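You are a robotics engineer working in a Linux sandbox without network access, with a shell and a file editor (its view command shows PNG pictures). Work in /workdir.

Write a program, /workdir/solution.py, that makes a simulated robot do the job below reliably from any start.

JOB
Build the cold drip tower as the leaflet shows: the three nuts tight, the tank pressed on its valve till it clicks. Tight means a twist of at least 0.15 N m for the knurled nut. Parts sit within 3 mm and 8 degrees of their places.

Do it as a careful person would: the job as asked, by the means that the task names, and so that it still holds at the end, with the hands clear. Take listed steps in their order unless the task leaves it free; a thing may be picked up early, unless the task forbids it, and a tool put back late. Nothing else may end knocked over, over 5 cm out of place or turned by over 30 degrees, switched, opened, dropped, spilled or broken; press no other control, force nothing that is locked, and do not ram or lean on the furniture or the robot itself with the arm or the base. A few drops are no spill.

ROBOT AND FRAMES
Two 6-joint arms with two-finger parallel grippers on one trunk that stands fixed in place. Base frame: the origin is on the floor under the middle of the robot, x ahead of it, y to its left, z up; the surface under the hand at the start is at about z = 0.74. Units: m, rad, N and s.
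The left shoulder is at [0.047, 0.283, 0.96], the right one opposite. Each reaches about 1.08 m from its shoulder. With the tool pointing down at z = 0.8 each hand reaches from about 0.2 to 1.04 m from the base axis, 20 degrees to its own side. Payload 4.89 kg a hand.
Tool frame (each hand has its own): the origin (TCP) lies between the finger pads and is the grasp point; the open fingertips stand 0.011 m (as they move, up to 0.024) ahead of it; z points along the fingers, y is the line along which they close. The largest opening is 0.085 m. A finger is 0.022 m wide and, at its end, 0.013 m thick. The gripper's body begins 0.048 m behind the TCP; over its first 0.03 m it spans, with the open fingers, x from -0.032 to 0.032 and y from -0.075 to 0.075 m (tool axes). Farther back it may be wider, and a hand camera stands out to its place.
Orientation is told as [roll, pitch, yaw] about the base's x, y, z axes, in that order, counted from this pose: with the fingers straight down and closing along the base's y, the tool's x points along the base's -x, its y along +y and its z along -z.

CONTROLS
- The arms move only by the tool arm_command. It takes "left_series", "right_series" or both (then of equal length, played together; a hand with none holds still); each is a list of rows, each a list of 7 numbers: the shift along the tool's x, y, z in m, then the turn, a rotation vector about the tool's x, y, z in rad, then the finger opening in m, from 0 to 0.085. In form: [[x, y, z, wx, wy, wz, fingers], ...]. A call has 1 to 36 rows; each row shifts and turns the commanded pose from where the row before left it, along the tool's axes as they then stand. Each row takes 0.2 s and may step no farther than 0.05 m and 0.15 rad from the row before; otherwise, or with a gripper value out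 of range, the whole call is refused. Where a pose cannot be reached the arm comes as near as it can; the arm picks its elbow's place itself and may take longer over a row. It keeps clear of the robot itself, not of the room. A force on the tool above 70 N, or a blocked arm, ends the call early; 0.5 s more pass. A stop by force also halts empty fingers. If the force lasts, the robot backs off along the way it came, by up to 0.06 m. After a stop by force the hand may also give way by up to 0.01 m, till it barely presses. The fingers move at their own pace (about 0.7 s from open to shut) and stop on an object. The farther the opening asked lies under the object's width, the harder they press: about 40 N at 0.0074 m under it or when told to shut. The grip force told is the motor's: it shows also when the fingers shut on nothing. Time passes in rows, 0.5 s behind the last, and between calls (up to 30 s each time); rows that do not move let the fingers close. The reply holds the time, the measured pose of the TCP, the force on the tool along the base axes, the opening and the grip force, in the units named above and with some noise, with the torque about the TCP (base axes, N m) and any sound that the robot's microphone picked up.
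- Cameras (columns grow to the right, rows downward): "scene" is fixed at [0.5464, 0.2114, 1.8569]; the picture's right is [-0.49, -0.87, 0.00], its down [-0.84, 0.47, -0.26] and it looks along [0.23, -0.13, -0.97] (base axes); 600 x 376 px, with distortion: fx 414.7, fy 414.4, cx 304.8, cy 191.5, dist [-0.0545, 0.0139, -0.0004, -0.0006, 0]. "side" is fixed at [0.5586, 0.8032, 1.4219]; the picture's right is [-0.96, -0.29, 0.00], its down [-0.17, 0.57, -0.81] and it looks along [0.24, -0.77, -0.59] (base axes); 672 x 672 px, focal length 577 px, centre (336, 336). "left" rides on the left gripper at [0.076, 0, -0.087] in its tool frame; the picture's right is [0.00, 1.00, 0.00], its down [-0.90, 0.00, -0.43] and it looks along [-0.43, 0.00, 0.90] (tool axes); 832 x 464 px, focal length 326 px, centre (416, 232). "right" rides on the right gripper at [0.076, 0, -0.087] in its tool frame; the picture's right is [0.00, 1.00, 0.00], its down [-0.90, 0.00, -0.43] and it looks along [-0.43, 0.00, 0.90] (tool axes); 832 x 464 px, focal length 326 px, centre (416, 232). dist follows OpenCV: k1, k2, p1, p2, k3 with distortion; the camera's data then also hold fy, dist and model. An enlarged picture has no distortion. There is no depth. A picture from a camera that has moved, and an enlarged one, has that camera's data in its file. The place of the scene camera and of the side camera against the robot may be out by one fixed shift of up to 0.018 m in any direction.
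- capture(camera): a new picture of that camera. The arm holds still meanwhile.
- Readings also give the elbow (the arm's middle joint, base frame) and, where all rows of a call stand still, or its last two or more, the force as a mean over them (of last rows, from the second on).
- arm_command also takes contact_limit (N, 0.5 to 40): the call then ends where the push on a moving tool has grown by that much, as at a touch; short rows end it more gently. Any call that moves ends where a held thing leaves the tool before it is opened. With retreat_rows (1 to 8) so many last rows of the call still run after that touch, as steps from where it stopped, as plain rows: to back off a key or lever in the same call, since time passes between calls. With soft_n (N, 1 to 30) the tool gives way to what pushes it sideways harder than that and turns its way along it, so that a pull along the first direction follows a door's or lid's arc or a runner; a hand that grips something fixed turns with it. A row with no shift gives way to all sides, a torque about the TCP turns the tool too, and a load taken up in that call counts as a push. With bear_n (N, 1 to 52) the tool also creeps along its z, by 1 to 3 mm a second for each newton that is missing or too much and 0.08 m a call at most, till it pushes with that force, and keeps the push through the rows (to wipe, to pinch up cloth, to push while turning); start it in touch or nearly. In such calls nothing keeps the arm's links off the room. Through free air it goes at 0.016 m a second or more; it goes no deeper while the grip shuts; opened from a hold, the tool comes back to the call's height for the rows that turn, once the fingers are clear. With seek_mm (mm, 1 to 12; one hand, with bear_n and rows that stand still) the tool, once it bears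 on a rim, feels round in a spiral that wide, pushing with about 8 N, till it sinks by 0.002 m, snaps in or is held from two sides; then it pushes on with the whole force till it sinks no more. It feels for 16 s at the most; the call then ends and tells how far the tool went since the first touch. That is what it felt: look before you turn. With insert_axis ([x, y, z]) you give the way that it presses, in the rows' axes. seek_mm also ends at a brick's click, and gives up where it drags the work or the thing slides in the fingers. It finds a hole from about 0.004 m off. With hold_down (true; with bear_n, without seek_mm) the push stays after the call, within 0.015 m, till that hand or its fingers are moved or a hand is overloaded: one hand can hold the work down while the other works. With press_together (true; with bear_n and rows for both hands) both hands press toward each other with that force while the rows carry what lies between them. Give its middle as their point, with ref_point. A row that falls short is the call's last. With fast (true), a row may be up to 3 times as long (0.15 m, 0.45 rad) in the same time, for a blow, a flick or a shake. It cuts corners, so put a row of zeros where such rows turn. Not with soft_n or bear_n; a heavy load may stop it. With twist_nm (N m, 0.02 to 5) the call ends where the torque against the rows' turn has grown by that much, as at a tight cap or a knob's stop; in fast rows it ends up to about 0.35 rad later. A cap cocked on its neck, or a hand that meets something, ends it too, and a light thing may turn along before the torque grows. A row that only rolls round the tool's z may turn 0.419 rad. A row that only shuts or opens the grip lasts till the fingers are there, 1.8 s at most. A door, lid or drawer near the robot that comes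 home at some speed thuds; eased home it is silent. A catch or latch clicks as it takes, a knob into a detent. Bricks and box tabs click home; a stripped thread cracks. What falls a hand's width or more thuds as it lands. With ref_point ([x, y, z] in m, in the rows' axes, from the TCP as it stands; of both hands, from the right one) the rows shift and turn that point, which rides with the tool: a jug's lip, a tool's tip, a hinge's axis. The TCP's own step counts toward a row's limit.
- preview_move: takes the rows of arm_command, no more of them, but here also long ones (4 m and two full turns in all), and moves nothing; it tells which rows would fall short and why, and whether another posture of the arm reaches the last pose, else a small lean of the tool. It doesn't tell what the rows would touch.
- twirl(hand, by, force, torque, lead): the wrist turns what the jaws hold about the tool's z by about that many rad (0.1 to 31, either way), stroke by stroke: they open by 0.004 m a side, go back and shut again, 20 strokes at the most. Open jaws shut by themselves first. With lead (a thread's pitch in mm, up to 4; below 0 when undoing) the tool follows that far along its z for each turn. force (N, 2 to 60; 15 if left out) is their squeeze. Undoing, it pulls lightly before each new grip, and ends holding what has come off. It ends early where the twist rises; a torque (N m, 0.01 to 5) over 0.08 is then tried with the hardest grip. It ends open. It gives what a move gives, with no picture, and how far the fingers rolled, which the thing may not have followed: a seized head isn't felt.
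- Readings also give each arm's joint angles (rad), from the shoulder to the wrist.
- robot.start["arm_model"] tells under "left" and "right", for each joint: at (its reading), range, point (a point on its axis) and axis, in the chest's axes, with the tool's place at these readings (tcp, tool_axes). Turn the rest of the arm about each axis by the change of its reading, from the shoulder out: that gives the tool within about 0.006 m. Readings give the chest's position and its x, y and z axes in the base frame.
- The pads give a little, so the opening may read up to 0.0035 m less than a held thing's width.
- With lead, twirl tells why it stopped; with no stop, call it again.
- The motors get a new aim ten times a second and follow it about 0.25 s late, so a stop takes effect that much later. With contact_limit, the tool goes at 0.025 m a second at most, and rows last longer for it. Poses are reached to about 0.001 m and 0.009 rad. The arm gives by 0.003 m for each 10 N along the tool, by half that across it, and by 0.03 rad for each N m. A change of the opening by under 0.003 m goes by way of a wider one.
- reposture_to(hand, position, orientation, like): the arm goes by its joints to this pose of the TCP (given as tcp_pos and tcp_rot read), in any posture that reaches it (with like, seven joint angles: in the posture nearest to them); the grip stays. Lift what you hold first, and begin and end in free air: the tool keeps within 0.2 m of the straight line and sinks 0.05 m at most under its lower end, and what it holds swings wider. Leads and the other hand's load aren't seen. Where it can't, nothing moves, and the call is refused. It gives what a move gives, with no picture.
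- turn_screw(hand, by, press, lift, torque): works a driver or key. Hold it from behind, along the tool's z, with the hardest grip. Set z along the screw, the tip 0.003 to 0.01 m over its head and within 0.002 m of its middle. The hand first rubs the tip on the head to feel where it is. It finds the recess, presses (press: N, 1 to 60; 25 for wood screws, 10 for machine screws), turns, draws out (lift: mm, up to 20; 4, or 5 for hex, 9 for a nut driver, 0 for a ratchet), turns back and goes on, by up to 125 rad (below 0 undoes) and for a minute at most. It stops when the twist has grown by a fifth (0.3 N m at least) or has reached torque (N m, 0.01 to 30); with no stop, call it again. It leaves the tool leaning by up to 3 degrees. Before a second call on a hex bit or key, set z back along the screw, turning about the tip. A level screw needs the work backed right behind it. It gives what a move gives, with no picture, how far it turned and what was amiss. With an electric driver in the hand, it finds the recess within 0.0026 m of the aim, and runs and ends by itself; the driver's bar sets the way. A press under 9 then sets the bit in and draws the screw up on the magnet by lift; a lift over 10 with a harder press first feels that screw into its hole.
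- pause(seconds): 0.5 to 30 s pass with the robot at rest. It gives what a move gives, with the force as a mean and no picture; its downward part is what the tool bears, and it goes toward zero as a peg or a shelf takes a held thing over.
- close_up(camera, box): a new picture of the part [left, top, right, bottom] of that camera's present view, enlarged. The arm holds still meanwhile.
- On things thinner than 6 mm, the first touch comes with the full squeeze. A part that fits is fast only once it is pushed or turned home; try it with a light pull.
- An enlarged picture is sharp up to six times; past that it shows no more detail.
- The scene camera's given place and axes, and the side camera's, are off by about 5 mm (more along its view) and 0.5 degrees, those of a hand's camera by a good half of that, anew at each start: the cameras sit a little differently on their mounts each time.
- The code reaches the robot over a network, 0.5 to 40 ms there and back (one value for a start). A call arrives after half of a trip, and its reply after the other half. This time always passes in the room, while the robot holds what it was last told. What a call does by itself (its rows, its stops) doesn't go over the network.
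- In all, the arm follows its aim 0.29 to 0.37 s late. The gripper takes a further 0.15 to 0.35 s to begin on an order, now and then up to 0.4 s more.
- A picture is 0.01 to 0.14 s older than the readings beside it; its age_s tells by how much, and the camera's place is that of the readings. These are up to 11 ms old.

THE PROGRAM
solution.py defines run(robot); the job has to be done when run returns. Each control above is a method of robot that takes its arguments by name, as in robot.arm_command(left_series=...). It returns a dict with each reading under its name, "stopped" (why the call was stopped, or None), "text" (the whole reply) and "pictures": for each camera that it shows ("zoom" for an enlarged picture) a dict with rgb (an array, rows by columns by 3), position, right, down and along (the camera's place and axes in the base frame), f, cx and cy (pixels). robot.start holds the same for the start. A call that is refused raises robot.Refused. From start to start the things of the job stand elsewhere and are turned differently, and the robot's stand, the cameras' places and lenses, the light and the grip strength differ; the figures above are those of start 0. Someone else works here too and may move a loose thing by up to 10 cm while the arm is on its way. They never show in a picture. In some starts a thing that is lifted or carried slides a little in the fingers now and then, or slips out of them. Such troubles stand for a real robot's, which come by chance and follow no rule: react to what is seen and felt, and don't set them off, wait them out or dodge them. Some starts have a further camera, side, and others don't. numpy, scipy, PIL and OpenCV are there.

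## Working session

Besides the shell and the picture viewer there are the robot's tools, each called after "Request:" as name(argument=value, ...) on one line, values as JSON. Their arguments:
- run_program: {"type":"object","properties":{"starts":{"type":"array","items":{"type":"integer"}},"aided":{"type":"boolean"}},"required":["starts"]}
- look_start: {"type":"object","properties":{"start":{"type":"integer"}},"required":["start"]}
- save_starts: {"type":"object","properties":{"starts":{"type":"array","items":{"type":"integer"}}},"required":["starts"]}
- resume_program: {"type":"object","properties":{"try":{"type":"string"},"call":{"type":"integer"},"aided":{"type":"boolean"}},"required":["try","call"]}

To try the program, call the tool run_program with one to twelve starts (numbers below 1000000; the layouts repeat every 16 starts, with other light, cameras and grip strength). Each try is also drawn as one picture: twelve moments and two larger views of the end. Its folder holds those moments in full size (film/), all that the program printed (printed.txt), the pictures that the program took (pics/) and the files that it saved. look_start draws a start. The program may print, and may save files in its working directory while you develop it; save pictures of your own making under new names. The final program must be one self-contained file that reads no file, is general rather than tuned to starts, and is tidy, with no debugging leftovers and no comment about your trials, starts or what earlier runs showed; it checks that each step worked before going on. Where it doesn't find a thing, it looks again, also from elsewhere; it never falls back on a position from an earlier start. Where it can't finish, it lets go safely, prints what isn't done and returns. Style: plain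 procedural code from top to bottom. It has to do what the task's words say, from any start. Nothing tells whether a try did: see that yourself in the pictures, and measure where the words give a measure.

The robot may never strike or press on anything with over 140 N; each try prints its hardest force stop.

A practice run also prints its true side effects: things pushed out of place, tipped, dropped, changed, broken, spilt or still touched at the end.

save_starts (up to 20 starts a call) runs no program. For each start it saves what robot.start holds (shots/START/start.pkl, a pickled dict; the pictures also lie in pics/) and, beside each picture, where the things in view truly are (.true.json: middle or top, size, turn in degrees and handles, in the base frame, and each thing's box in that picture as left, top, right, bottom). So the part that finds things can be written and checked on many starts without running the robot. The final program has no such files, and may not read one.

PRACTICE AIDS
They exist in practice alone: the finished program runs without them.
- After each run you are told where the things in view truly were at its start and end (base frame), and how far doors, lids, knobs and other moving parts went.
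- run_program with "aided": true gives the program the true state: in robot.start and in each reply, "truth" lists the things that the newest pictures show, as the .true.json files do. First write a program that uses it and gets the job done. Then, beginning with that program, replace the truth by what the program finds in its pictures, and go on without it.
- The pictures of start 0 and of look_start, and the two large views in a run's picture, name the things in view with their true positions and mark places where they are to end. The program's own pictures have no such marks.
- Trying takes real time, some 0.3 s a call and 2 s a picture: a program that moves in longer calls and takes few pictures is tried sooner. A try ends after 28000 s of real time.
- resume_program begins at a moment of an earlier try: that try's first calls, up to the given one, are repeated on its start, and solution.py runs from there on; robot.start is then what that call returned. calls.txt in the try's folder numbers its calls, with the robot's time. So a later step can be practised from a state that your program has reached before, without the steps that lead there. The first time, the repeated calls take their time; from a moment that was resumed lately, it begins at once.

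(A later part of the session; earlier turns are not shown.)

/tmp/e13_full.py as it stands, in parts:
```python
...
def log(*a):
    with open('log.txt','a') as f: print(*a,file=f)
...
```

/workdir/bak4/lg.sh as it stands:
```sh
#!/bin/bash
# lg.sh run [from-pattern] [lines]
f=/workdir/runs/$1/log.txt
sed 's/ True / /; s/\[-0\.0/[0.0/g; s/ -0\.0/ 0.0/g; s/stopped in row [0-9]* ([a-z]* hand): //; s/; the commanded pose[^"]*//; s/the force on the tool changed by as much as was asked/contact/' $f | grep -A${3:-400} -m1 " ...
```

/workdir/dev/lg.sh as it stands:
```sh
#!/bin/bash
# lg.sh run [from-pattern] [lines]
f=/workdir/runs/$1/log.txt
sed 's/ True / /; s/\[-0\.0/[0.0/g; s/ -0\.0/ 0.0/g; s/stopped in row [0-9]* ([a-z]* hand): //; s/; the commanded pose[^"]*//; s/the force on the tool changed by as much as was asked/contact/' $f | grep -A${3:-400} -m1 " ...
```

Request:
run_program(starts=[209,211,212,213,215,216,218,220,221,222], aided=true)

```text
start 209: the program ran to its end; ended at 1510 s after 685 calls; force stops 0; side effects: none; picture: runs/032_start209/film.png
truly, at the start (base frame, m): tower base middle [0.842, 0.03, 0.757], turned 147.0 degrees; dark leg middle [0.928, -0.135, 0.807], turned -90.0 degrees; pale leg middle [0.866, -0.135, 0.798], turned -90.0 degrees; dark leg middle [0.928, -0.215, 0.807], turned -90.0 degrees; pale leg middle [0.866, -0.215, 0.798], turned -90.0 degrees; dark leg middle [0.928, -0.295, 0.807], turned -90.0 degrees; pale leg middle [0.866, -0.295, 0.798], turned -90.0 degrees; dark deck middle [0.875, 0.38, 0.766], turned -90.0 degrees; pale deck middle [0.725, 0.38, 0.766], turned -90.0 degrees; coffee carafe middle [1.026, -0.245, 0.778], turned -41.0 degrees; filter cup middle [0.669, -0.299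, 0.778], turned 75.0 degrees; filter sieve middle [0.61, -0.095, 0.767], turned 139.0 degrees; shower plate middle [0.803, 0.19, 0.751], turned 149.0 degrees; drip valve middle [0.984, 0.01, 0.761], turned -30.0 degrees; tank lid middle [0.779, -0.304, 0.756], turned 7.0 degrees; knurled nut middle [0.971, 0.287, 0.75], turned 44.0 degrees
truly, at the end (base frame, m): tower base middle [0.752, -0.003, 0.757], turned -90.0 degrees; dark leg middle [0.792, -0.003, 0.822], turned -91.0 degrees; pale leg middle [0.791, -0.003, 0.923], turned -2.0 degrees; dark leg middle [0.716, 0.049, 0.822], turned -94.0 degrees; pale leg middle [0.716, 0.049, 0.923], turned -99.0 degrees; dark leg middle [0.716, -0.055, 0.822], turned -94.0 degrees; pale leg middle [0.716, -0.055, 0.923], turned -98.0 degrees; dark deck middle [0.753, -0.003, 0.865], turned -90.0 degrees; pale deck middle [0.753, -0.003, 0.96], turned -90.0 degrees; coffee carafe middle [0.736, -0.004, 0.798], turned -26.0 degrees; filter cup middle [0.735, -0.003, 0.878], turned 91.0 degrees; filter sieve middle [0.736, -0.002, 0.876], turned 140.0 degrees; shower plate middle [0.736, -0.003, 0.916], turned 134.0 degrees; drip valve middle [0.736, -0.003, 0.966], turned -47.0 degrees; tank lid middle [0.736, -0.002, 1.061], turned 23.0 degrees; knurled nut middle [0.716, -0.055, 0.973], turned -17.0 degrees
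The base is in place.
The carafe is in place.
The dark leg is in place.
The dark leg is in place.
The dark leg is in place.
The dark deck is in place.
The cup is in place.
The sieve is in place.
The plate is in place.
The pale leg is in place.
The pale leg is in place.
The pale leg is in place.
The pale deck is in place.
The nut is in place.
The nut is in place.
The nut is in place.
The valve is in place.
The tank is in place.
The lid is in place.

start 211: the program ran to its end; ended at 1542 s after 705 calls; force stops 0; side effects: none; picture: runs/032_start211/film.png
truly, at the start (base frame, m): tower base middle [0.842, 0.006, 0.757], turned 160.0 degrees; dark leg middle [0.928, -0.185, 0.807], turned -90.0 degrees; pale leg middle [0.866, -0.185, 0.798], turned -90.0 degrees; dark leg middle [0.928, -0.265, 0.807], turned -90.0 degrees; pale leg middle [0.866, -0.265, 0.798], turned -90.0 degrees; dark leg middle [0.928, -0.345, 0.807], turned -90.0 degrees; pale leg middle [0.866, -0.345, 0.798], turned -90.0 degrees; dark deck middle [0.875, 0.33, 0.766], turned -90.0 degrees; pale deck middle [0.725, 0.33, 0.766], turned -90.0 degrees; coffee carafe middle [0.774, -0.285, 0.783], turned 19.0 degrees; filter cup middle [1.032, -0.421, 0.773], turned 152.0 degrees; filter sieve middle [0.788, -0.505, 0.767], turned 34.0 degrees; shower plate middle [0.738, 0.207, 0.756], turned 127.0 degrees; drip valve middle [0.682, -0.006, 0.761], turned -151.0 degrees; tank lid middle [0.641, -0.429, 0.751], turned -149.0 degrees; knurled nut middle [0.798, 0.142, 0.748], turned -89.0 degrees
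truly, at the end (base frame, m): tower base middle [0.787, 0.068, 0.757], turned -91.0 degrees; dark leg middle [0.827, 0.068, 0.822], turned -94.0 degrees; pale leg middle [0.827, 0.068, 0.924], turned -99.0 degrees; dark leg middle [0.752, 0.12, 0.822], turned -91.0 degrees; pale leg middle [0.752, 0.12, 0.924], turned -95.0 degrees; dark leg middle [0.751, 0.016, 0.822], turned -94.0 degrees; pale leg middle [0.751, 0.016, 0.923], turned -95.0 degrees; dark deck middle [0.788, 0.068, 0.865], turned -90.0 degrees; pale deck middle [0.788, 0.068, 0.96], turned -91.0 degrees; coffee carafe middle [0.771, 0.069, 0.798], turned 48.0 degrees; filter cup middle [0.771, 0.069, 0.878], turned -164.0 degrees; filter sieve middle [0.772, 0.069, 0.876], turned 76.0 degrees; shower plate middle [0.771, 0.068, 0.917], turned 142.0 degrees; drip valve middle [0.77, 0.068, 0.966], turned -151.0 degrees; tank lid middle [0.769, 0.069, 1.061], turned -106.0 degrees; knurled nut middle [0.752, 0.12, 0.973], turned 173.0 degrees
The base is in place.
The carafe is in place.
The dark leg is in place.
The dark leg is in place.
The dark leg is in place.
The dark deck is in place.
The cup is in place.
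The sieve is in place.
The plate is in place.
The pale leg is in place.
The pale leg is in place.
The pale leg is in place.
The pale deck is in place.
The nut is in place.
The nut is in place.
The nut is in place.
The valve is in place.
The tank is in place.
The lid is in place.

start 212: the program ran to its end; ended at 1551 s after 710 calls; force stops 0; side effects: none; picture: runs/032_start212/film.png
truly, at the start (base frame, m): tower base middle [0.791, 0.033, 0.757], turned -102.0 degrees; dark leg middle [0.928, -0.135, 0.807], turned -90.0 degrees; pale leg middle [0.866, -0.135, 0.798], turned -90.0 degrees; dark leg middle [0.928, -0.215, 0.807], turned -90.0 degrees; pale leg middle [0.866, -0.215, 0.798], turned -90.0 degrees; dark leg middle [0.928, -0.295, 0.807], turned -90.0 degrees; pale leg middle [0.866, -0.295, 0.798], turned -90.0 degrees; dark deck middle [0.875, 0.38, 0.766], turned -90.0 degrees; pale deck middle [0.725, 0.38, 0.766], turned -90.0 degrees; coffee carafe middle [0.86, -0.406, 0.778], turned -137.0 degrees; filter cup middle [1.064, -0.23, 0.773], turned 157.0 degrees; filter sieve middle [0.676, -0.302, 0.772], turned -152.0 degrees; shower plate middle [0.929, 0.182, 0.751], turned -67.0 degrees; drip valve middle [0.656, -0.026, 0.761], turned 44.0 degrees; tank lid middle [0.758, -0.434, 0.751], turned 83.0 degrees; knurled nut middle [1.001, 0.019, 0.748], turned -5.0 degrees
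truly, at the end (base frame, m): tower base middle [0.813, 0.127, 0.757], turned -90.0 degrees; dark leg middle [0.853, 0.127, 0.822], turned -92.0 degrees; pale leg middle [0.852, 0.127, 0.924], turned -95.0 degrees; dark leg middle [0.777, 0.179, 0.822], turned -92.0 degrees; pale leg middle [0.777, 0.179, 0.924], turned -95.0 degrees; dark leg middle [0.777, 0.075, 0.822], turned -92.0 degrees; pale leg middle [0.777, 0.076, 0.923], turned -92.0 degrees; dark deck middle [0.814, 0.127, 0.865], turned -90.0 degrees; pale deck middle [0.814, 0.128, 0.96], turned -90.0 degrees; coffee carafe middle [0.796, 0.127, 0.798], turned -92.0 degrees; filter cup middle [0.797, 0.126, 0.878], turned -173.0 degrees; filter sieve middle [0.798, 0.126, 0.876], turned -122.0 degrees; shower plate middle [0.798, 0.127, 0.916], turned 8.0 degrees; drip valve middle [0.796, 0.127, 0.966], turned 60.0 degrees; tank lid middle [0.795, 0.128, 1.061], turned 129.0 degrees; knurled nut middle [0.852, 0.127, 0.973], turned -30.0 degrees
The base is in place.
The carafe is in place.
The dark leg is in place.
The dark leg is in place.
The dark leg is in place.
The dark deck is in place.
The cup is in place.
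The sieve is in place.
The plate is in place.
The pale leg is in place.
The pale leg is in place.
The pale leg is in place.
The pale deck is in place.
The nut is in place.
The nut is in place.
The nut is in place.
The valve is in place.
The tank is in place.
The lid is in place.

start 213: the program ran to its end; ended at 1560 s after 675 calls; force stops 0; side effects: none; picture: runs/032_start213/film.png
truly, at the start (base frame, m): tower base middle [0.806, 0.043, 0.757], turned 76.0 degrees; dark leg middle [0.928, -0.185, 0.807], turned -90.0 degrees; pale leg middle [0.866, -0.185, 0.798], turned -90.0 degrees; dark leg middle [0.928, -0.265, 0.807], turned -90.0 degrees; pale leg middle [0.866, -0.265, 0.798], turned -90.0 degrees; dark leg middle [0.928, -0.345, 0.807], turned -90.0 degrees; pale leg middle [0.866, -0.345, 0.798], turned -90.0 degrees; dark deck middle [0.872, 0.324, 0.766], turned -91.0 degrees; pale deck middle [0.722, 0.328, 0.766], turned -91.0 degrees; coffee carafe middle [0.801, -0.272, 0.783], turned 42.0 degrees; filter cup middle [1.046, -0.247, 0.773], turned -84.0 degrees; filter sieve middle [0.895, -0.098, 0.767], turned -61.0 degrees; shower plate middle [0.668, 0.066, 0.751], turned -137.0 degrees; drip valve middle [0.642, -0.019, 0.761], turned 23.0 degrees; tank lid middle [0.703, -0.319, 0.756], turned -16.0 degrees; knurled nut middle [0.989, 0.026, 0.748], turned -112.0 degrees
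truly, at the end (base frame, m): tower base middle [0.788, 0.08, 0.757], turned -90.0 degrees; dark leg middle [0.828, 0.08, 0.822], turned -93.0 degrees; pale leg middle [0.828, 0.08, 0.924], turned -7.0 degrees; dark leg middle [0.752, 0.131, 0.822], turned -93.0 degrees; pale leg middle [0.752, 0.131, 0.924], turned -97.0 degrees; dark leg middle [0.753, 0.028, 0.822], turned -93.0 degrees; pale leg middle [0.753, 0.028, 0.923], turned -97.0 degrees; dark deck middle [0.789, 0.079, 0.865], turned -90.0 degrees; pale deck middle [0.79, 0.079, 0.96], turned -90.0 degrees; coffee carafe middle [0.772, 0.08, 0.798], turned 72.0 degrees; filter cup middle [0.773, 0.08, 0.878], turned -53.0 degrees; filter sieve middle [0.774, 0.079, 0.876], turned -63.0 degrees; shower plate middle [0.772, 0.079, 0.917], turned -137.0 degrees; drip valve middle [0.772, 0.079, 0.966], turned 38.0 degrees; tank lid middle [0.772, 0.079, 1.061], turned 15.0 degrees; knurled nut middle [0.828, 0.08, 0.973], turned -157.0 degrees
The base is in place.
The carafe is in place.
The dark leg is in place.
The dark leg is in place.
The dark leg is in place.
The dark deck is in place.
The cup is in place.
The sieve is in place.
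The plate is in place.
The pale leg is in place.
The pale leg is in place.
The pale leg is in place.
The pale deck is in place.
The nut is in place.
The nut is in place.
The nut is in place.
The valve is in place.
The tank is in place.
The lid is in place.

start 215: the program ran to its end; ended at 1565 s after 712 calls; force stops 0; side effects: none; picture: runs/032_start215/film.png
truly, at the start (base frame, m): tower base middle [0.79, 0.099, 0.757], turned -110.0 degrees; dark leg middle [0.928, -0.085, 0.807], turned -90.0 degrees; pale leg middle [0.866, -0.085, 0.798], turned -90.0 degrees; dark leg middle [0.928, -0.165, 0.807], turned -90.0 degrees; pale leg middle [0.866, -0.165, 0.798], turned -90.0 degrees; dark leg middle [0.928, -0.245, 0.807], turned -90.0 degrees; pale leg middle [0.866, -0.245, 0.798], turned -90.0 degrees; dark deck middle [0.88, 0.437, 0.766], turned -88.0 degrees; pale deck middle [0.731, 0.433, 0.766], turned -88.0 degrees; coffee carafe middle [0.69, -0.155, 0.783], turned -69.0 degrees; filter cup middle [0.964, 0.026, 0.773], turned -50.0 degrees; filter sieve middle [0.792, -0.188, 0.772], turned 3.0 degrees; shower plate middle [0.786, 0.245, 0.751], turned 161.0 degrees; drip valve middle [0.672, -0.266, 0.766], turned -5.0 degrees; tank lid middle [0.892, -0.394, 0.751], turned -111.0 degrees; knurled nut middle [0.966, 0.239, 0.748], turned 171.0 degrees
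truly, at the end (base frame, m): tower base middle [0.752, 0.055, 0.757], turned -90.0 degrees; dark leg middle [0.792, 0.054, 0.822], turned -92.0 degrees; pale leg middle [0.791, 0.054, 0.923], turned -92.0 degrees; dark leg middle [0.716, 0.106, 0.822], turned 177.0 degrees; pale leg middle [0.716, 0.106, 0.924], turned -95.0 degrees; dark leg middle [0.716, 0.003, 0.822], turned -93.0 degrees; pale leg middle [0.716, 0.003, 0.923], turned -94.0 degrees; dark deck middle [0.753, 0.054, 0.865], turned -90.0 degrees; pale deck middle [0.752, 0.055, 0.96], turned -90.0 degrees; coffee carafe middle [0.737, 0.056, 0.798], turned -55.0 degrees; filter cup middle [0.737, 0.054, 0.878], turned -21.0 degrees; filter sieve middle [0.737, 0.054, 0.876], turned 20.0 degrees; shower plate middle [0.736, 0.054, 0.917], turned 147.0 degrees; drip valve middle [0.736, 0.055, 0.966], turned 24.0 degrees; tank lid middle [0.735, 0.054, 1.061], turned -82.0 degrees; knurled nut middle [0.791, 0.054, 0.973], turned 131.0 degrees
The base is in place.
The carafe is in place.
The dark leg is in place.
The dark leg is in place.
The dark leg is in place.
The dark deck is in place.
The cup is in place.
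The sieve is in place.
The plate is in place.
The pale leg is in place.
The pale leg is in place.
The pale leg is in place.
The pale deck is in place.
The nut is in place.
The nut is in place.
The nut is in place.
The valve is in place.
The tank is in place.
The lid is in place.

start 216: the program ran to its end; ended at 1580 s after 735 calls; force stops 0; side effects: none; picture: runs/032_start216/film.png
truly, at the start (base frame, m): tower base middle [0.811, 0.115, 0.757], turned -90.0 degrees; dark leg middle [0.928, -0.085, 0.807], turned -90.0 degrees; pale leg middle [0.866, -0.085, 0.798], turned -90.0 degrees; dark leg middle [0.928, -0.165, 0.807], turned -90.0 degrees; pale leg middle [0.866, -0.165, 0.798], turned -90.0 degrees; dark leg middle [0.928, -0.245, 0.807], turned -90.0 degrees; pale leg middle [0.866, -0.245, 0.798], turned -90.0 degrees; dark deck middle [0.875, 0.43, 0.766], turned -90.0 degrees; pale deck middle [0.725, 0.43, 0.766], turned -90.0 degrees; coffee carafe middle [0.953, -0.363, 0.778], turned -92.0 degrees; filter cup middle [0.752, -0.068, 0.778], turned 1.0 degrees; filter sieve middle [0.737, 0.002, 0.767], turned 152.0 degrees; shower plate middle [0.676, 0.207, 0.751], turned 60.0 degrees; drip valve middle [0.799, -0.002, 0.761], turned -147.0 degrees; tank lid middle [0.813, -0.331, 0.751], turned -79.0 degrees; knurled nut middle [0.928, 0.203, 0.748], turned 20.0 degrees
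truly, at the end (base frame, m): tower base middle [0.753, 0.176, 0.757], turned -90.0 degrees; dark leg middle [0.793, 0.176, 0.822], turned -94.0 degrees; pale leg middle [0.793, 0.176, 0.924], turned -99.0 degrees; dark leg middle [0.717, 0.228, 0.822], turned -92.0 degrees; pale leg middle [0.717, 0.228, 0.924], turned -5.0 degrees; dark leg middle [0.717, 0.124, 0.822], turned -94.0 degrees; pale leg middle [0.717, 0.124, 0.923], turned -96.0 degrees; dark deck middle [0.754, 0.176, 0.865], turned -90.0 degrees; pale deck middle [0.754, 0.176, 0.96], turned -89.0 degrees; coffee carafe middle [0.736, 0.177, 0.798], turned -63.0 degrees; filter cup middle [0.736, 0.177, 0.878], turned 16.0 degrees; filter sieve middle [0.736, 0.177, 0.876], turned 154.0 degrees; shower plate middle [0.736, 0.177, 0.917], turned 86.0 degrees; drip valve middle [0.736, 0.177, 0.966], turned -117.0 degrees; tank lid middle [0.736, 0.177, 1.061], turned -47.0 degrees; knurled nut middle [0.717, 0.228, 0.973], turned 87.0 degrees
The base is in place.
The carafe is in place.
The dark leg is in place.
The dark leg is in place.
The dark leg is in place.
The dark deck is in place.
The cup is in place.
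The sieve is in place.
The plate is in place.
The pale leg is in place.
The pale leg is in place.
The pale leg is in place.
The pale deck is in place.
The nut is in place.
The nut is in place.
The nut is in place.
The valve is in place.
The tank is in place.
The lid is in place.

start 218: the program ran to its end; ended at 1777 s after 798 calls; force stops 0; side effects: none; picture: runs/032_start218/film.png
truly, at the start (base frame, m): tower base middle [0.975, -0.002, 0.757], turned 13.0 degrees; dark leg middle [0.907, -0.178, 0.807], turned -90.0 degrees; pale leg middle [0.845, -0.177, 0.798], turned -90.0 degrees; dark leg middle [0.907, -0.258, 0.807], turned -90.0 degrees; pale leg middle [0.845, -0.257, 0.798], turned -90.0 degrees; dark leg middle [0.906, -0.338, 0.807], turned -90.0 degrees; pale leg middle [0.844, -0.337, 0.798], turned -90.0 degrees; dark deck middle [0.875, 0.33, 0.766], turned -90.0 degrees; pale deck middle [0.688, 0.108, 0.751], turned -92.0 degrees; coffee carafe middle [0.771, -0.49, 0.778], turned -16.0 degrees; filter cup middle [1.04, -0.3, 0.773], turned 50.0 degrees; filter sieve middle [0.752, -0.196, 0.772], turned 64.0 degrees; shower plate middle [0.661, -0.019, 0.751], turned -39.0 degrees; drip valve middle [0.892, -0.443, 0.761], turned -104.0 degrees; tank lid middle [0.668, -0.341, 0.756], turned -90.0 degrees; knurled nut middle [0.942, 0.13, 0.748], turned 133.0 degrees
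truly, at the end (base frame, m): tower base middle [0.74, -0.028, 0.757], turned -91.0 degrees; dark leg middle [0.78, -0.028, 0.822], turned -93.0 degrees; pale leg middle [0.78, -0.028, 0.924], turned -96.0 degrees; dark leg middle [0.705, 0.024, 0.822], turned -94.0 degrees; pale leg middle [0.705, 0.023, 0.924], turned -98.0 degrees; dark leg middle [0.704, -0.08, 0.822], turned -93.0 degrees; pale leg middle [0.704, -0.079, 0.924], turned -94.0 degrees; dark deck middle [0.741, -0.028, 0.865], turned -91.0 degrees; pale deck middle [0.742, -0.027, 0.96], turned -90.0 degrees; coffee carafe middle [0.724, -0.028, 0.798], turned 13.0 degrees; filter cup middle [0.724, -0.028, 0.878], turned 63.0 degrees; filter sieve middle [0.725, -0.027, 0.876], turned 46.0 degrees; shower plate middle [0.725, -0.028, 0.917], turned -41.0 degrees; drip valve middle [0.725, -0.027, 0.966], turned 103.0 degrees; tank lid middle [0.725, -0.028, 1.061], turned -75.0 degrees; knurled nut middle [0.704, -0.079, 0.973], turned 107.0 degrees
The base is in place.
The carafe is in place.
The dark leg is in place.
The dark leg is in place.
The dark leg is in place.
The dark deck is in place.
The cup is in place.
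The sieve is in place.
The plate is in place.
The pale leg is in place.
The pale leg is in place.
The pale leg is in place.
The pale deck is in place.
The nut is in place.
The nut is in place.
The nut is in place.
The valve is in place.
The tank is in place.
The lid is in place.

start 220: the program ran to its end; ended at 1543 s after 700 calls; force stops 0; side effects: none; picture: runs/032_start220/film.png
truly, at the start (base frame, m): tower base middle [0.811, 0.015, 0.757], turned -90.0 degrees; dark leg middle [0.928, -0.185, 0.807], turned -90.0 degrees; pale leg middle [0.866, -0.185, 0.798], turned -90.0 degrees; dark leg middle [0.928, -0.265, 0.807], turned -90.0 degrees; pale leg middle [0.866, -0.265, 0.798], turned -90.0 degrees; dark leg middle [0.928, -0.345, 0.807], turned -90.0 degrees; pale leg middle [0.866, -0.345, 0.798], turned -90.0 degrees; dark deck middle [0.866, 0.333, 0.766], turned -92.0 degrees; pale deck middle [0.716, 0.338, 0.766], turned -92.0 degrees; coffee carafe middle [1.115, -0.379, 0.778], turned -117.0 degrees; filter cup middle [0.682, -0.061, 0.773], turned -37.0 degrees; filter sieve middle [0.897, -0.516, 0.767], turned -74.0 degrees; shower plate middle [0.68, 0.201, 0.756], turned -61.0 degrees; drip valve middle [0.962, 0.047, 0.761], turned -73.0 degrees; tank lid middle [0.772, -0.268, 0.756], turned -160.0 degrees; knurled nut middle [1.027, 0.065, 0.748], turned 31.0 degrees
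truly, at the end (base frame, m): tower base middle [0.763, -0.052, 0.757], turned -90.0 degrees; dark leg middle [0.804, -0.052, 0.822], turned -93.0 degrees; pale leg middle [0.804, -0.052, 0.923], turned -7.0 degrees; dark leg middle [0.728, -0.001, 0.822], turned -94.0 degrees; pale leg middle [0.728, -0.001, 0.923], turned -97.0 degrees; dark leg middle [0.728, -0.104, 0.822], turned -92.0 degrees; pale leg middle [0.728, -0.104, 0.923], turned -95.0 degrees; dark deck middle [0.765, -0.052, 0.865], turned -90.0 degrees; pale deck middle [0.764, -0.052, 0.96], turned -90.0 degrees; coffee carafe middle [0.748, -0.053, 0.798], turned -102.0 degrees; filter cup middle [0.747, -0.052, 0.878], turned -6.0 degrees; filter sieve middle [0.747, -0.052, 0.876], turned -13.0 degrees; shower plate middle [0.747, -0.052, 0.916], turned -77.0 degrees; drip valve middle [0.747, -0.052, 0.966], turned -105.0 degrees; tank lid middle [0.747, -0.052, 1.061], turned -144.0 degrees; knurled nut middle [0.728, -0.104, 0.973], turned -12.0 degrees
The base is in place.
The carafe is in place.
The dark leg is in place.
The dark leg is in place.
The dark leg is in place.
The dark deck is in place.
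The cup is in place.
The sieve is in place.
The plate is in place.
The pale leg is in place.
The pale leg is in place.
The pale leg is in place.
The pale deck is in place.
The nut is in place.
The nut is in place.
The nut is in place.
The valve is in place.
The tank is in place.
The lid is in place.

start 221: the program ran to its end; ended at 1808 s after 807 calls; force stops 0; side effects: none; picture: runs/032_start221/film.png
truly, at the start (base frame, m): tower base middle [0.679, 0.014, 0.757], turned 95.0 degrees; dark leg middle [0.928, -0.185, 0.807], turned -90.0 degrees; pale leg middle [0.866, -0.185, 0.798], turned -90.0 degrees; dark leg middle [0.928, -0.265, 0.807], turned -90.0 degrees; pale leg middle [0.866, -0.265, 0.798], turned -90.0 degrees; dark leg middle [0.928, -0.345, 0.807], turned -90.0 degrees; pale leg middle [0.866, -0.345, 0.798], turned -90.0 degrees; dark deck middle [0.875, 0.33, 0.766], turned -90.0 degrees; pale deck middle [0.725, 0.33, 0.766], turned -90.0 degrees; coffee carafe middle [0.929, -0.502, 0.778], turned 19.0 degrees; filter cup middle [0.819, 0.012, 0.773], turned 162.0 degrees; filter sieve middle [0.661, -0.449, 0.767], turned -167.0 degrees; shower plate middle [0.863, 0.095, 0.751], turned -89.0 degrees; drip valve middle [0.77, -0.458, 0.761], turned 161.0 degrees; tank lid middle [1.115, -0.306, 0.751], turned -101.0 degrees; knurled nut middle [0.845, -0.066, 0.748], turned 113.0 degrees
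truly, at the end (base frame, m): tower base middle [0.704, -0.015, 0.757], turned -90.0 degrees; dark leg middle [0.745, -0.015, 0.822], turned -93.0 degrees; pale leg middle [0.744, -0.015, 0.923], turned -97.0 degrees; dark leg middle [0.669, 0.037, 0.822], turned -94.0 degrees; pale leg middle [0.669, 0.036, 0.923], turned -98.0 degrees; dark leg middle [0.669, -0.067, 0.822], turned -94.0 degrees; pale leg middle [0.669, -0.067, 0.924], turned -97.0 degrees; dark deck middle [0.706, -0.015, 0.865], turned -90.0 degrees; pale deck middle [0.705, -0.015, 0.96], turned -91.0 degrees; coffee carafe middle [0.688, -0.015, 0.798], turned 63.0 degrees; filter cup middle [0.688, -0.016, 0.878], turned 148.0 degrees; filter sieve middle [0.688, -0.014, 0.876], turned -142.0 degrees; shower plate middle [0.689, -0.016, 0.916], turned -105.0 degrees; drip valve middle [0.688, -0.015, 0.966], turned -160.0 degrees; tank lid middle [0.688, -0.016, 1.061], turned -85.0 degrees; knurled nut middle [0.669, 0.036, 0.973], turned -7.0 degrees
The base is in place.
The carafe is in place.
The dark leg is in place.
The dark leg is in place.
The dark leg is in place.
The dark deck is in place.
The cup is in place.
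The sieve is in place.
The plate is in place.
The pale leg is in place.
The pale leg is in place.
The pale leg is in place.
The pale deck is in place.
The nut is in place.
The nut is in place.
The nut is in place.
The valve is in place.
The tank is in place.
The lid is in place.

start 222: the program ran to its end; ended at 1036 s after 579 calls; force stops 0; side effects: drip nut0 on the floor; picture: runs/032_start222/film.png
truly, at the start (base frame, m): tower base middle [0.815, 0.025, 0.757], turned -99.0 degrees; dark leg middle [0.928, -0.185, 0.807], turned -90.0 degrees; pale leg middle [0.866, -0.185, 0.798], turned -90.0 degrees; dark leg middle [0.928, -0.265, 0.807], turned -90.0 degrees; pale leg middle [0.866, -0.265, 0.798], turned -90.0 degrees; dark leg middle [0.928, -0.345, 0.807], turned -90.0 degrees; pale leg middle [0.866, -0.345, 0.798], turned -90.0 degrees; dark deck middle [0.875, 0.33, 0.766], turned -90.0 degrees; pale deck middle [0.725, 0.33, 0.766], turned -90.0 degrees; coffee carafe middle [0.673, -0.063, 0.778], turned -114.0 degrees; filter cup middle [0.977, -0.039, 0.773], turned -173.0 degrees; filter sieve middle [0.62, -0.338, 0.767], turned 172.0 degrees; shower plate middle [0.672, 0.106, 0.751], turned -6.0 degrees; drip valve middle [0.79, -0.449, 0.761], turned -57.0 degrees; tank lid middle [0.744, -0.259, 0.756], turned -87.0 degrees; knurled nut middle [0.634, 0.037, 0.748], turned -97.0 degrees
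truly, at the end (base frame, m): tower base middle [0.787, 0.08, 0.757], turned -90.0 degrees; dark leg middle [0.828, 0.08, 0.822], turned -91.0 degrees; pale leg middle [0.828, 0.08, 0.923], turned -3.0 degrees; dark leg middle [0.752, 0.132, 0.822], turned -91.0 degrees; pale leg middle [0.752, 0.132, 0.924], turned -91.0 degrees; dark leg middle [0.751, 0.029, 0.822], turned -89.0 degrees; pale leg middle [0.751, 0.029, 0.924], turned -86.0 degrees; dark deck middle [0.789, 0.081, 0.865], turned -90.0 degrees; pale deck middle [0.788, 0.081, 0.96], turned -91.0 degrees; coffee carafe middle [0.773, 0.08, 0.798], turned -94.0 degrees; filter cup middle [0.771, 0.08, 0.878], turned -159.0 degrees; filter sieve middle [0.772, 0.08, 0.876], turned 166.0 degrees; shower plate middle [0.771, 0.08, 0.916], turned -5.0 degrees; drip valve middle [0.79, -0.449, 0.761], turned -57.0 degrees; tank lid middle [0.744, -0.259, 0.756], turned -87.0 degrees; knurled nut middle [0.498, 0.871, 0.008], turned -51.0 degrees
The base is in place.
The carafe is in place.
The dark leg is in place.
The dark leg is in place.
The dark leg is in place.
The dark deck is in place.
The cup is in place.
The sieve is in place.
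The plate is in place.
The pale leg is in place.
The pale leg is in place.
The pale leg is in place.
The pale deck is in place.
Stopped: the nut is nowhere to be seen. Not in place: tank, lid, valve, nut, nut, nut
```

```bash
cd /workdir; for s in 209 216; do grep -A13 "TIGHTEN" runs/032_start$s/log.txt | grep -v "meas\|STATE\|MOVE\|hover\|pick" | sed "s/; the commanded pose[^']*//; s/stopped in row [0-9]* ([a-z]* hand)//" | cut -c1-230 | head -36; done
```

```text
 722 == TIGHTEN tb-3:-90 dl-3:-90 pl-3:0 pd-3:-90
 796     TW r [791.0 -2.8 998.6] F [0.3, -0.4, 0.1] T [-0.01, 0.0, 0.03] gap 0.0364 0.0 ['fingers rolled: 18.326', 'strokes: 7']
 858     TW r [791.2 -1.4 996.5] F [1.0, -0.2, 0.5] T [0.0, -0.01, 0.02] gap 0.0369 0.2 ['fingers rolled: 15.708', 'strokes: 6']
 858   before snug tb-3:-90 dl-3:-94 pl-3:-7 pd-4:-91
 875     rolled 2.40 r [791.6 -2.0 993.9] F [0.6, -0.8, 8.7] T [-0.02, 0.04, 0.09] gap 0.0222 21.8 []
 885   snug tb-3:-90 dl-3:-94 pl-3:-3 pd-3:-90
 902     TW r [790.5 -3.0 990.6] F [-0.6, 0.3, 0.3] T [0.01, -0.01, 0.0] gap 0.0341 0.0 ['fingers rolled: 2.426', 'strokes: 3', 'stopped: the twist at the wrist rose to the torque asked for']
 909   => tight tb-3:-90 dl-3:-94 pl-3:-2 pd-3:-90
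--
 950 == TIGHTEN tb-3:-90 dl49:-92 pl48:-92
1024     TW l [715.7 48.7 997.9] F [0.0, -0.1, -0.2] T [-0.01, 0.02, 0.03] gap 0.0365 0.2 ['fingers rolled: 18.5', 'strokes: 7']
1086     TW l [716.4 48.9 996.0] F [0.1, 0.0, 0.2] T [-0.01, -0.02, 0.0] gap 0.0343 0.1 ['fingers rolled: 15.708', 'strokes: 6']
1086   before snug tb-3:-90 dl49:-94 pl49:-98
1101     rolled 2.40 l [716.7 49.1 995.1] F [-1.3, 0.5, 11.5] T [-0.02, 0.1, 0.03] gap 0.0223 21.8 []
1113   snug tb-3:-90 dl49:-94 pl49:-98
1126     TW l [716.1 48.7 989.6] F [0.2, -0.6, -0.4] T [-0.02, -0.02, -0.03] gap 0.0344 0.0 ['fingers rolled: 0.157', 'strokes: 2', 'stopped: the twist at the wrist rose to the torque asked for']
1132   => tight tb-3:-90 dl49:-94 pl49:-98
--
1176 == TIGHTEN tb-3:-90 dl-55:-91 pl-56:-91
1255     TW r [716.8 -55.8 998.3] F [-0.9, -0.1, -0.6] T [0.01, 0.01, 0.01] gap 0.0368 0.1 ['fingers rolled: 18.326', 'strokes: 7']
1317     TW r [715.9 -55.0 996.2] F [0.9, -0.1, 0.7] T [0.01, -0.01, 0.0] gap 0.0365 0.1 ['fingers rolled: 15.708', 'strokes: 6']
1317   before snug tb-3:-90 dl-55:-94 pl-55:-98
1332     rolled 2.39 r [716.2 -55.3 995.3] F [-0.6, 0.1, 9.7] T [0.0, -0.01, 0.03] gap 0.0219 21.4 []
1345   snug tb-3:-90 dl-55:-94 pl-55:-98
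1358     TW r [716.9 -55.1 989.6] F [-0.2, 0.2, 1.2] T [0.01, -0.01, 0.01] gap 0.0344 0.1 ['fingers rolled: 0.332', 'strokes: 2', 'stopped: the twist at the wrist rose to the torque asked for']
1366   => tight tb-3:-90 dl-55:-93 pl-55:-97
 771 == TIGHTEN tb176:-90 dl176:-90 pl176:-89 pd176:-90
 846     TW l [793.0 176.6 996.8] F [0.0, -0.1, 0.3] T [0.0, 0.0, 0.01] gap 0.0349 0.0 ['fingers rolled: 18.151', 'strokes: 7']
 908     TW l [793.8 175.9 994.6] F [0.2, 0.0, 0.2] T [0.0, -0.01, 0.0] gap 0.0349 0.1 ['fingers rolled: 15.708', 'strokes: 6']
 908   before snug tb176:-90 dl176:-94 pl176:-98 pd177:-89
 923     rolled 2.40 l [793.1 175.3 992.0] F [-0.4, 0.0, 11.0] T [0.0, 0.11, -0.01] gap 0.0223 19.6 []
 934   snug tb176:-90 dl176:-91 pl176:-91 pd176:-89
 951     TW l [793.5 176.3 990.1] F [0.3, 0.3, -0.7] T [0.0, 0.04, 0.0] gap 0.0358 0.1 ['fingers rolled: 2.059', 'strokes: 3', 'stopped: the twist at the wrist rose to the torque asked for']
 958     ! travel failed right [672.8 68.5 1055.2] None
 960   => tight tb176:-90 dl176:-94 pl176:-98 pd176:-89
--
1011 == TIGHTEN tb176:-90 dl228:-90 pl228:0
1090     TW l [716.6 227.3 999.2] F [-0.6, -0.2, 0.0] T [0.05, 0.01, -0.01] gap 0.0348 0.1 ['fingers rolled: 18.5', 'strokes: 7']
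1152     TW l [718.0 226.6 997.1] F [-0.2, -0.4, -0.5] T [-0.02, 0.02, 0.03] gap 0.0348 0.0 ['fingers rolled: 15.708', 'strokes: 6']
1152   before snug tb176:-90 dl228:-94 pl227:-8
1168     rolled 2.40 l [717.9 226.3 996.8] F [-0.3, 2.0, 8.2] T [0.0, -0.04, -0.01] gap 0.022 19.8 []
1181   snug tb176:-90 dl228:-94 pl227:-5
1196     TW l [717.6 227.0 992.6] F [-0.8, 0.3, 0.2] T [0.0, -0.01, -0.03] gap 0.0346 0.1 ['fingers rolled: 0.716', 'strokes: 2', 'stopped: the twist at the wrist rose to the torque asked for']
1204   => tight tb176:-90 dl228:-91 pl227:-5
--
1248 == TIGHTEN tb176:-90 dl124:-91 pl124:-91
1251     ! travel failed right [520.0 -360.0 1050.0] None
1325     TW l [716.7 124.9 998.7] F [0.3, 1.1, -0.3] T [-0.01, 0.04, 0.01] gap 0.0363 0.0 ['fingers rolled: 18.326', 'strokes: 7']
1387     TW l [717.2 123.9 997.3] F [-0.3, -0.3, 0.4] T [-0.03, 0.01, -0.02] gap 0.0359 0.1 ['fingers rolled: 15.708', 'strokes: 6']
1387   before snug tb176:-90 dl124:-94 pl124:-98
1403     rolled 2.40 l [717.7 124.1 995.8] F [-1.1, 0.9, 9.3] T [0.07, 0.08, 0.05] gap 0.0222 18.0 []
1416   snug tb176:-90 dl124:-93 pl124:-96
1429     TW l [716.9 124.5 990.4] F [0.7, 0.4, 0.3] T [-0.02, -0.02, 0.0] gap 0.0346 0.0 ['fingers rolled: 0.14', 'strokes: 2', 'stopped: the twist at the wrist rose to the torque asked for']
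1436   => tight tb176:-90 dl124:-93 pl124:-96
```

```bash
cd /workdir; dev/lg.sh 032_start222 "MOVE nut" 40 190 | tail -32
```

```text
 107   => nut [725.2 489.2 746.8] y104.7 l1.0 seat [1.2 1.2 1.8]
 107   STATE 46 base
 107 == MOVE base [800.3 28.6 741.0] y-98.7 l0.2 to [772.0 80.0 740.0] y-90.0 l0.0
 113   hover b90 b91 d [-0.7 -1.4 0.0] l0.1 TRUE[0.1 0.2 -1.0] y-99 l0
 125   pick right tilt 0 w70  gap 0.0676 30.6
 127   meas3 H91 moved [1.2 0.6 -1.1] seat moved [0.0 0.0 0.0] off [2.9 0.8 11.7] y-0.2 l0.6 TRUE[-0.4 0.2 -0.7] y-90 l0
 132   lower [0.4 -0.1 0.2] from [-0.2 0.2 2.4] F [-1.1, -1.9, -6.6] stop
 136   meas4 b88 moved [-0.2 0.4 -0.2] seat moved [0.0 0.0 0.0] off [-0.2 0.4 -0.2] y-0.5 l0.1 TRUE[-0.3 -0.4 0.2] y-90 l0
 136   => base [771.8 80.4 739.8] y-90.5 l0.1 seat [-0.2 0.4 -0.2]
 136   STATE 65 carafe
 136 == MOVE carafe [673.9 -61.9 740.6] y0.2 l0.3 to [771.8 80.3 759.8] y-90.5 l0.0
 143   hover c80 c81 d [-0.8 -0.1 0.0] l0.3 TRUE[-0.1 -1.0 -0.6] y-114 l0
 157   pick left tilt 0 w58  gap 0.0574 31.3
 164   meas5 H78 b81 moved [0.8 -0.1 -1.2] seat moved [0.3 -0.1 -0.3] off [1.9 0.5 17.3] y0.0 l0.8 TRUE[0.0 -0.8 -0.8] y-95 l1
 170   meas6 H72 b76 b75 moved [0.2 -0.2 0.1] seat moved [-0.1 -0.2 0.1] off [0.6 0.0 8.7] y0.0 l0.4 TRUE[-0.6 -0.1 -0.3] y-95 l1
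 182   lower [1.0 0.5 0.5] from [0.4 0.5 9.1] F [0.1, 0.2, 0.9] stop
 186   meas7 c77 b81 moved [1.1 0.4 0.1] seat moved [0.1 0.0 -0.1] off [1.0 0.3 0.2] y0.0 l0.3 TRUE[-0.1 -0.5 0.3] y-94 l0
 186   => carafe [773.1 80.5 759.7] y14.6 l0.3 seat [1.0 0.3 0.2]
 186   STATE 100 dark leg
 186 == MOVE dark leg [929.0 -184.5 745.9] y89.9 l0.0 to [828.2 79.7 759.6] y-90.5 l0.0
 193   hover d98 d98 d [-1.8 -0.3 0.0] l0.0 TRUE[0.8 -0.1 -0.9] y-90 l0
 206   pick right tilt 15 w10  gap 0.0103 30.8
 214   meas8 H93 b87 moved [1.2 0.0 -1.0] seat moved [-0.6 0.9 -0.5] off [1.2 -0.6 24.9] y0.3 l0.5 TRUE[0.2 -0.1 0.1] y-90 l0
 220   meas9 H89 b88 moved [0.2 -0.2 -0.7] seat moved [0.0 -0.3 -0.2] off [0.7 0.1 16.3] y-0.2 l0.2 TRUE[-0.2 -0.4 0.8] y-91 l0
 232   lower [0.2 0.0 0.3] from [-0.6 -0.3 16.2] F [0.2, 0.2, 9.0] free
 236   meas10 d90 b88 moved [0.2 0.1 0.6] seat moved [-0.1 0.0 0.0] off [0.3 0.1 0.6] y-0.3 l0.2 TRUE[-0.8 -0.4 0.6] y-91 l0
 236   => dark leg [827.8 80.4 759.4] y89.5 l0.2 seat [0.3 0.1 0.6]
 236   STATE 134 dark leg
 236 == MOVE dark leg [929.0 -264.7 745.7] y89.9 l0.0 to [751.6 132.8 758.5] y-90.2 l0.0
 243   hover d96 d96 d [-1.5 0.0 0.0] l0.1 TRUE[0.5 -0.4 -0.7] y-90 l0
 255   pick right tilt 15 w10  gap 0.0099 30.8
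 265   meas11 H94 b89 moved [0.8 0.2 -2.2] seat moved [0.7 -0.2 0.6] off [0.4 0.6 22.9] y-0.1 l0.3 TRUE[0.2 -0.2 0.0] y-90 l0
```

```bash
cd /workdir; tail -12 runs/032_start222/log.txt | cut -c1-260; for s in 209 211 216 220; do grep "before snug\|rolled\| snug\|=> tight" runs/032_start$s/log.txt | grep -v "18\.\|15.708" | sed "s/; the commanded pose[^']*//; s/stopped in row \([0-9]*\) ([a-z]* hand)/r\1/; s/tb[-0-9]*:-9[0-9] //; s/ pd.*//; s/\[[0-9. -]*\] F/F/; s/'fingers rolled: /tw /; s/', 'strokes.*//" | cut -c1-150; done | head -76
```

```text
 760   meas40 True H73 d100 p94 p98 p78 p76 moved [1.5 0.2 -1.5] seat moved [0.3 0.1 -0.2] off [1.1 3.0 34.5] y2.7 l0.4 TRUE[-0.2 0.7 -0.8] y-88 l1
 767   meas41 True H72 d65 d66 p99 p99 p87 moved [0.2 -0.0 -0.3] seat moved [0.1 0.2 -0.5] off [0.2 -0.6 24.8] y0.0 l0.2 TRUE[-0.5 0.8 -0.6] y-90 l1
 777   lower [-1.1 0.1 0.7] from [-0.1 -0.1 24.3] F [0.4, -0.6, 2.1] stop
 780   meas42 True p68 d96 p86 p89 p87 moved [-1.1 -0.0 0.9] seat moved [-0.1 -0.5 0.8] off [-1.0 0.5 0.1] y-0.3 l0.2 TRUE[-0.2 0.4 0.3] y-91 l0
 780   => True pale deck [771.1 80.9 954.7] y-90.5 l0.2 seat [-1.0 0.5 0.1]
 780   STATE 483 nut
 780 == MOVE nut [634.7 37.8 739.9] y-0.0 l1.1 to [828.0 80.0 971.6] y179.8 l0.0
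 789   hover True n90 n85 d [-1.2 -0.1 0.0] l0.0 TRUE[0.6 -0.6 0.1] y-97 l0
 802   pick True left tilt 15 w24  gap 0.0222 26.5
 805     ! left ['heard: thud, thud', 'stopped in row 9 (left hand): the held thing left the tool; the commanded pose is now the measured one']
 805     ! travel failed left [823.1 81.3 1018.2] stopped in row 9 (left hand): the held thing left the tool; the commanded pose is now the measured one
1036 END cpu 159
 858   before snug dl-3:-94 pl-3:-7
 875     rolled 2.40 r F [0.6, -0.8, 8.7] T [-0.02, 0.04, 0.09] gap 0.0222 21.8 []
 884     rolled 0.05 r F [-0.1, 0.8, 0.1] T [0.0, 0.02, -0.01] gap 0.0227 21.5 ['r6: the torque grew by the amount asked']
 885   snug dl-3:-94 pl-3:-3
 902     TW r F [-0.6, 0.3, 0.3] T [0.01, -0.01, 0.0] gap 0.0341 0.0 [tw 2.426
 909   => tight dl-3:-94 pl-3:-2
1086   before snug dl49:-94 pl49:-98
1101     rolled 2.40 l F [-1.3, 0.5, 11.5] T [-0.02, 0.1, 0.03] gap 0.0223 21.8 []
1112     rolled 1.58 l F [-1.4, -0.4, 0.6] T [-0.04, -0.01, -0.07] gap 0.0221 21.7 ['r17: the torque grew by the amount asked']
1113   snug dl49:-94 pl49:-98
1126     TW l F [0.2, -0.6, -0.4] T [-0.02, -0.02, -0.03] gap 0.0344 0.0 [tw 0.157
1132   => tight dl49:-94 pl49:-98
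1317   before snug dl-55:-94 pl-55:-98
1332     rolled 2.39 r F [-0.6, 0.1, 9.7] T [0.0, -0.01, 0.03] gap 0.0219 21.4 []
1344     rolled 1.67 r F [-0.3, -0.3, 1.1] T [-0.02, -0.03, -0.02] gap 0.0219 21.4 ['r18: the torque grew by the amount asked']
1345   snug dl-55:-94 pl-55:-98
1358     TW r F [-0.2, 0.2, 1.2] T [0.01, -0.01, 0.01] gap 0.0344 0.1 [tw 0.332
1366   => tight dl-55:-93 pl-55:-97
 886   before snug dl69:-94 pl69:-98
 901     rolled 2.40 l F [-0.9, -0.2, 12.0] T [-0.01, 0.08, 0.02] gap 0.022 28.1 []
 910     rolled 0.03 l F [0.8, 0.2, 1.0] T [0.03, -0.04, -0.01] gap 0.0221 29.8 ['r6: the torque grew by the amount asked']
 912   snug dl68:-93 pl69:-92
 928     TW l F [0.1, 0.8, 0.4] T [0.0, -0.02, -0.02] gap 0.0332 0.1 [tw 1.449
 934   => tight dl68:-95 pl68:-98
1113   before snug dl120:-94 pl119:-98
1142   snug dl120:-92 pl119:-95
1163   => tight dl120:-92 pl119:-96
1340   before snug dl16:-94 pl16:-98
1355     rolled 2.40 l F [-0.1, 0.3, 7.9] T [-0.02, 0.0, -0.01] gap 0.0227 28.6 []
1365     rolled 1.15 l F [0.5, -0.1, 1.0] T [-0.04, -0.07, -0.03] gap 0.0218 30.3 ['r14: the torque grew by the amount asked']
1367   snug dl16:-94 pl16:-94
1380     TW l F [-1.0, 0.3, 0.6] T [0.01, -0.03, -0.02] gap 0.034 0.1 [tw 0.14
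1387   => tight dl16:-94 pl16:-94
 908   before snug dl176:-94 pl176:-98
 923     rolled 2.40 l F [-0.4, 0.0, 11.0] T [0.0, 0.11, -0.01] gap 0.0223 19.6 []
 934   snug dl176:-91 pl176:-91
 951     TW l F [0.3, 0.3, -0.7] T [0.0, 0.04, 0.0] gap 0.0358 0.1 [tw 2.059
 960   => tight dl176:-94 pl176:-98
1152   before snug dl228:-94 pl227:-8
1168     rolled 2.40 l F [-0.3, 2.0, 8.2] T [0.0, -0.04, -0.01] gap 0.022 19.8 []
1179     rolled 0.78 l F [-0.2, 0.7, 1.1] T [0.03, 0.01, -0.02] gap 0.0226 19.7 ['r11: the torque grew by the amount asked']
1181   snug dl228:-94 pl227:-5
1196     TW l F [-0.8, 0.3, 0.2] T [0.0, -0.01, -0.03] gap 0.0346 0.1 [tw 0.716
1204   => tight dl228:-91 pl227:-5
1387   before snug dl124:-94 pl124:-98
1414     rolled 1.60 l F [1.2, 1.0, 2.1] T [-0.05, 0.0, -0.07] gap 0.0225 19.1 ['r17: the torque grew by the amount asked']
1416   snug dl124:-93 pl124:-96
1429     TW l F [0.7, 0.4, 0.3] T [-0.02, -0.02, 0.0] gap 0.0346 0.0 [tw 0.14
1436   => tight dl124:-93 pl124:-96
 895   before snug dl-52:-94 pl-52:-8
 910     rolled 2.39 r F [0.8, -0.7, 9.4] T [0.01, -0.07, 0.03] gap 0.022 20.9 []
 919     rolled 0.33 r F [1.0, -0.5, 1.5] T [-0.04, -0.04, 0.03] gap 0.0221 20.9 ['r7: the torque grew by the amount asked']
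 920   snug dl-52:-94 pl-52:-5
 935     TW r F [0.1, 0.2, -0.5] T [0.0, 0.01, -0.02] gap 0.0343 0.0 [tw 1.501
 943   => tight dl-52:-94 pl-52:-7
1126   before snug dl0:-94 pl0:-98
1141     rolled 2.39 r F [0.1, -0.7, 8.5] T [-0.08, -0.03, 0.03] gap 0.0222 22.1 []
1151     rolled 0.75 r F [0.0, -0.8, 1.3] T [-0.06, -0.01, -0.01] gap 0.022 21.1 ['r12: the torque grew by the amount asked']
1152   snug dl0:-94 pl0:-94
1167     TW r F [0.1, -0.3, -0.4] T [-0.01, 0.01, 0.0] gap 0.0345 0.1 [tw 1.012
1174   => tight dl-1:-93 pl-1:-97
1358   before snug dl-104:-94 pl-104:-98
1373     rolled 2.40 r F [-0.7, -0.6, 9.9] T [-0.05, 0.07, 0.02] gap 0.0219 19.2 []
1386     rolled 1.51 r F [0.7, -1.3, 0.8] T [-0.03, -0.03, -0.06] gap 0.022 20.4 ['r16: the torque grew by the amount asked']
1387   snug dl-104:-93 pl-104:-95
1400     TW r F [0.3, 0.4, 0.3] T [0.02, 0.03, 0.01] gap 0.0345 0.1 [tw 0.332
1408   => tight dl-105:-91 pl-105:-95
```

```bash
cd /workdir; python3 - <<'EOF'
import glob,re
for f in sorted(glob.glob('runs/02[6-9]_*/log.txt')+glob.glob('runs/03[02]_*/log.txt')):
    L=open(f).read().split('\n'); mv=pk=None; seen=0
    for i,l in enumerate(L):
        if '== MOVE' in l: mv=l
        if ' pick ' in l: pk=l
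        if 'left the tool' in l and '! travel' not in l and seen<2:
            seen+=1
            nxt=[x for x in L[i:i+8] if 'look_again' in x]
            m=re.search(r'MOVE (.*?) (\[.*?\]).*to (\[.*?\])',mv)
            print(f[5:17],m[1],re.sub(r'\.\d','',m[2]+m[3]),'dt',int(l.split()[0])-int(pk.split()[0]) if pk else None,re.search(r'row \d+',l)[0],'thud' in l,'->',re.sub(r'\.\d','',nxt[0][nxt[0].index('['):]) if nxt else None)
EOF
```

```text
027_start163 nut [1019 11 740][828 69 972] dt 3 row 11 True -> [1070 104 751] y81 l90
028_start163 base [847 20 741][772 68 740] dt 35 row 10 False -> None
028_start166 carafe [761 -300 745][784 92 760] dt 3 row 9 False -> None
028_start167 base [776 104 740][736 56 740] dt 2 row 8 False -> [741 59 739] y-92 l0
028_start168 lid [812 -331 740][735 175 1049] dt 47 row 10 False -> None
028_start170 base [977 -17 740][676 -28 740] dt 33 row 5 False -> None
028_start170 base [977 -17 740][676 -28 740] dt 14 row 5 False -> None
028_start172 base [793 15 740][748 -52 740] dt 94 row 10 False -> None
028_start172 base [793 15 740][748 -52 740] dt 14 row 10 False -> None
028_start175 nut [719 22 739][724 -196 745] dt 4 row 10 False -> None
029_start179 base [847 19 741][772 68 740] dt 10 row 4 False -> [771 66 739] y-91 l0
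029_start181 valve [642 -19 739][770 69 944] dt 3 row 9 True -> [649 -21 743] y95 l61
029_start189 carafe [929 -502 740][688 -16 760] dt 5 row 8 False -> None
029_start189 carafe [929 -502 740][688 -16 760] dt 87 row 3 False -> None
030_start196 dark deck [760 -172 745][793 128 851] dt 4 row 16 True -> [817 49 756] y-134 l5
030_start197 base [820 38 740][772 68 740] dt 11 row 4 False -> [770 69 739] y-89 l0
032_start221 nut [804 140 738][744 -16 971] dt 3 row 11 False -> [873 266 755] y-154 l90
032_start221 nut [724 236 762][744 -16 971] dt 16 row 2 True -> [1004 -118 750] y-93 l90
032_start222 nut [746 154 739][724 488 745] dt None row 10 False -> None
032_start222 nut [634 37 739][828 80 971] dt 3 row 9 True -> None
```

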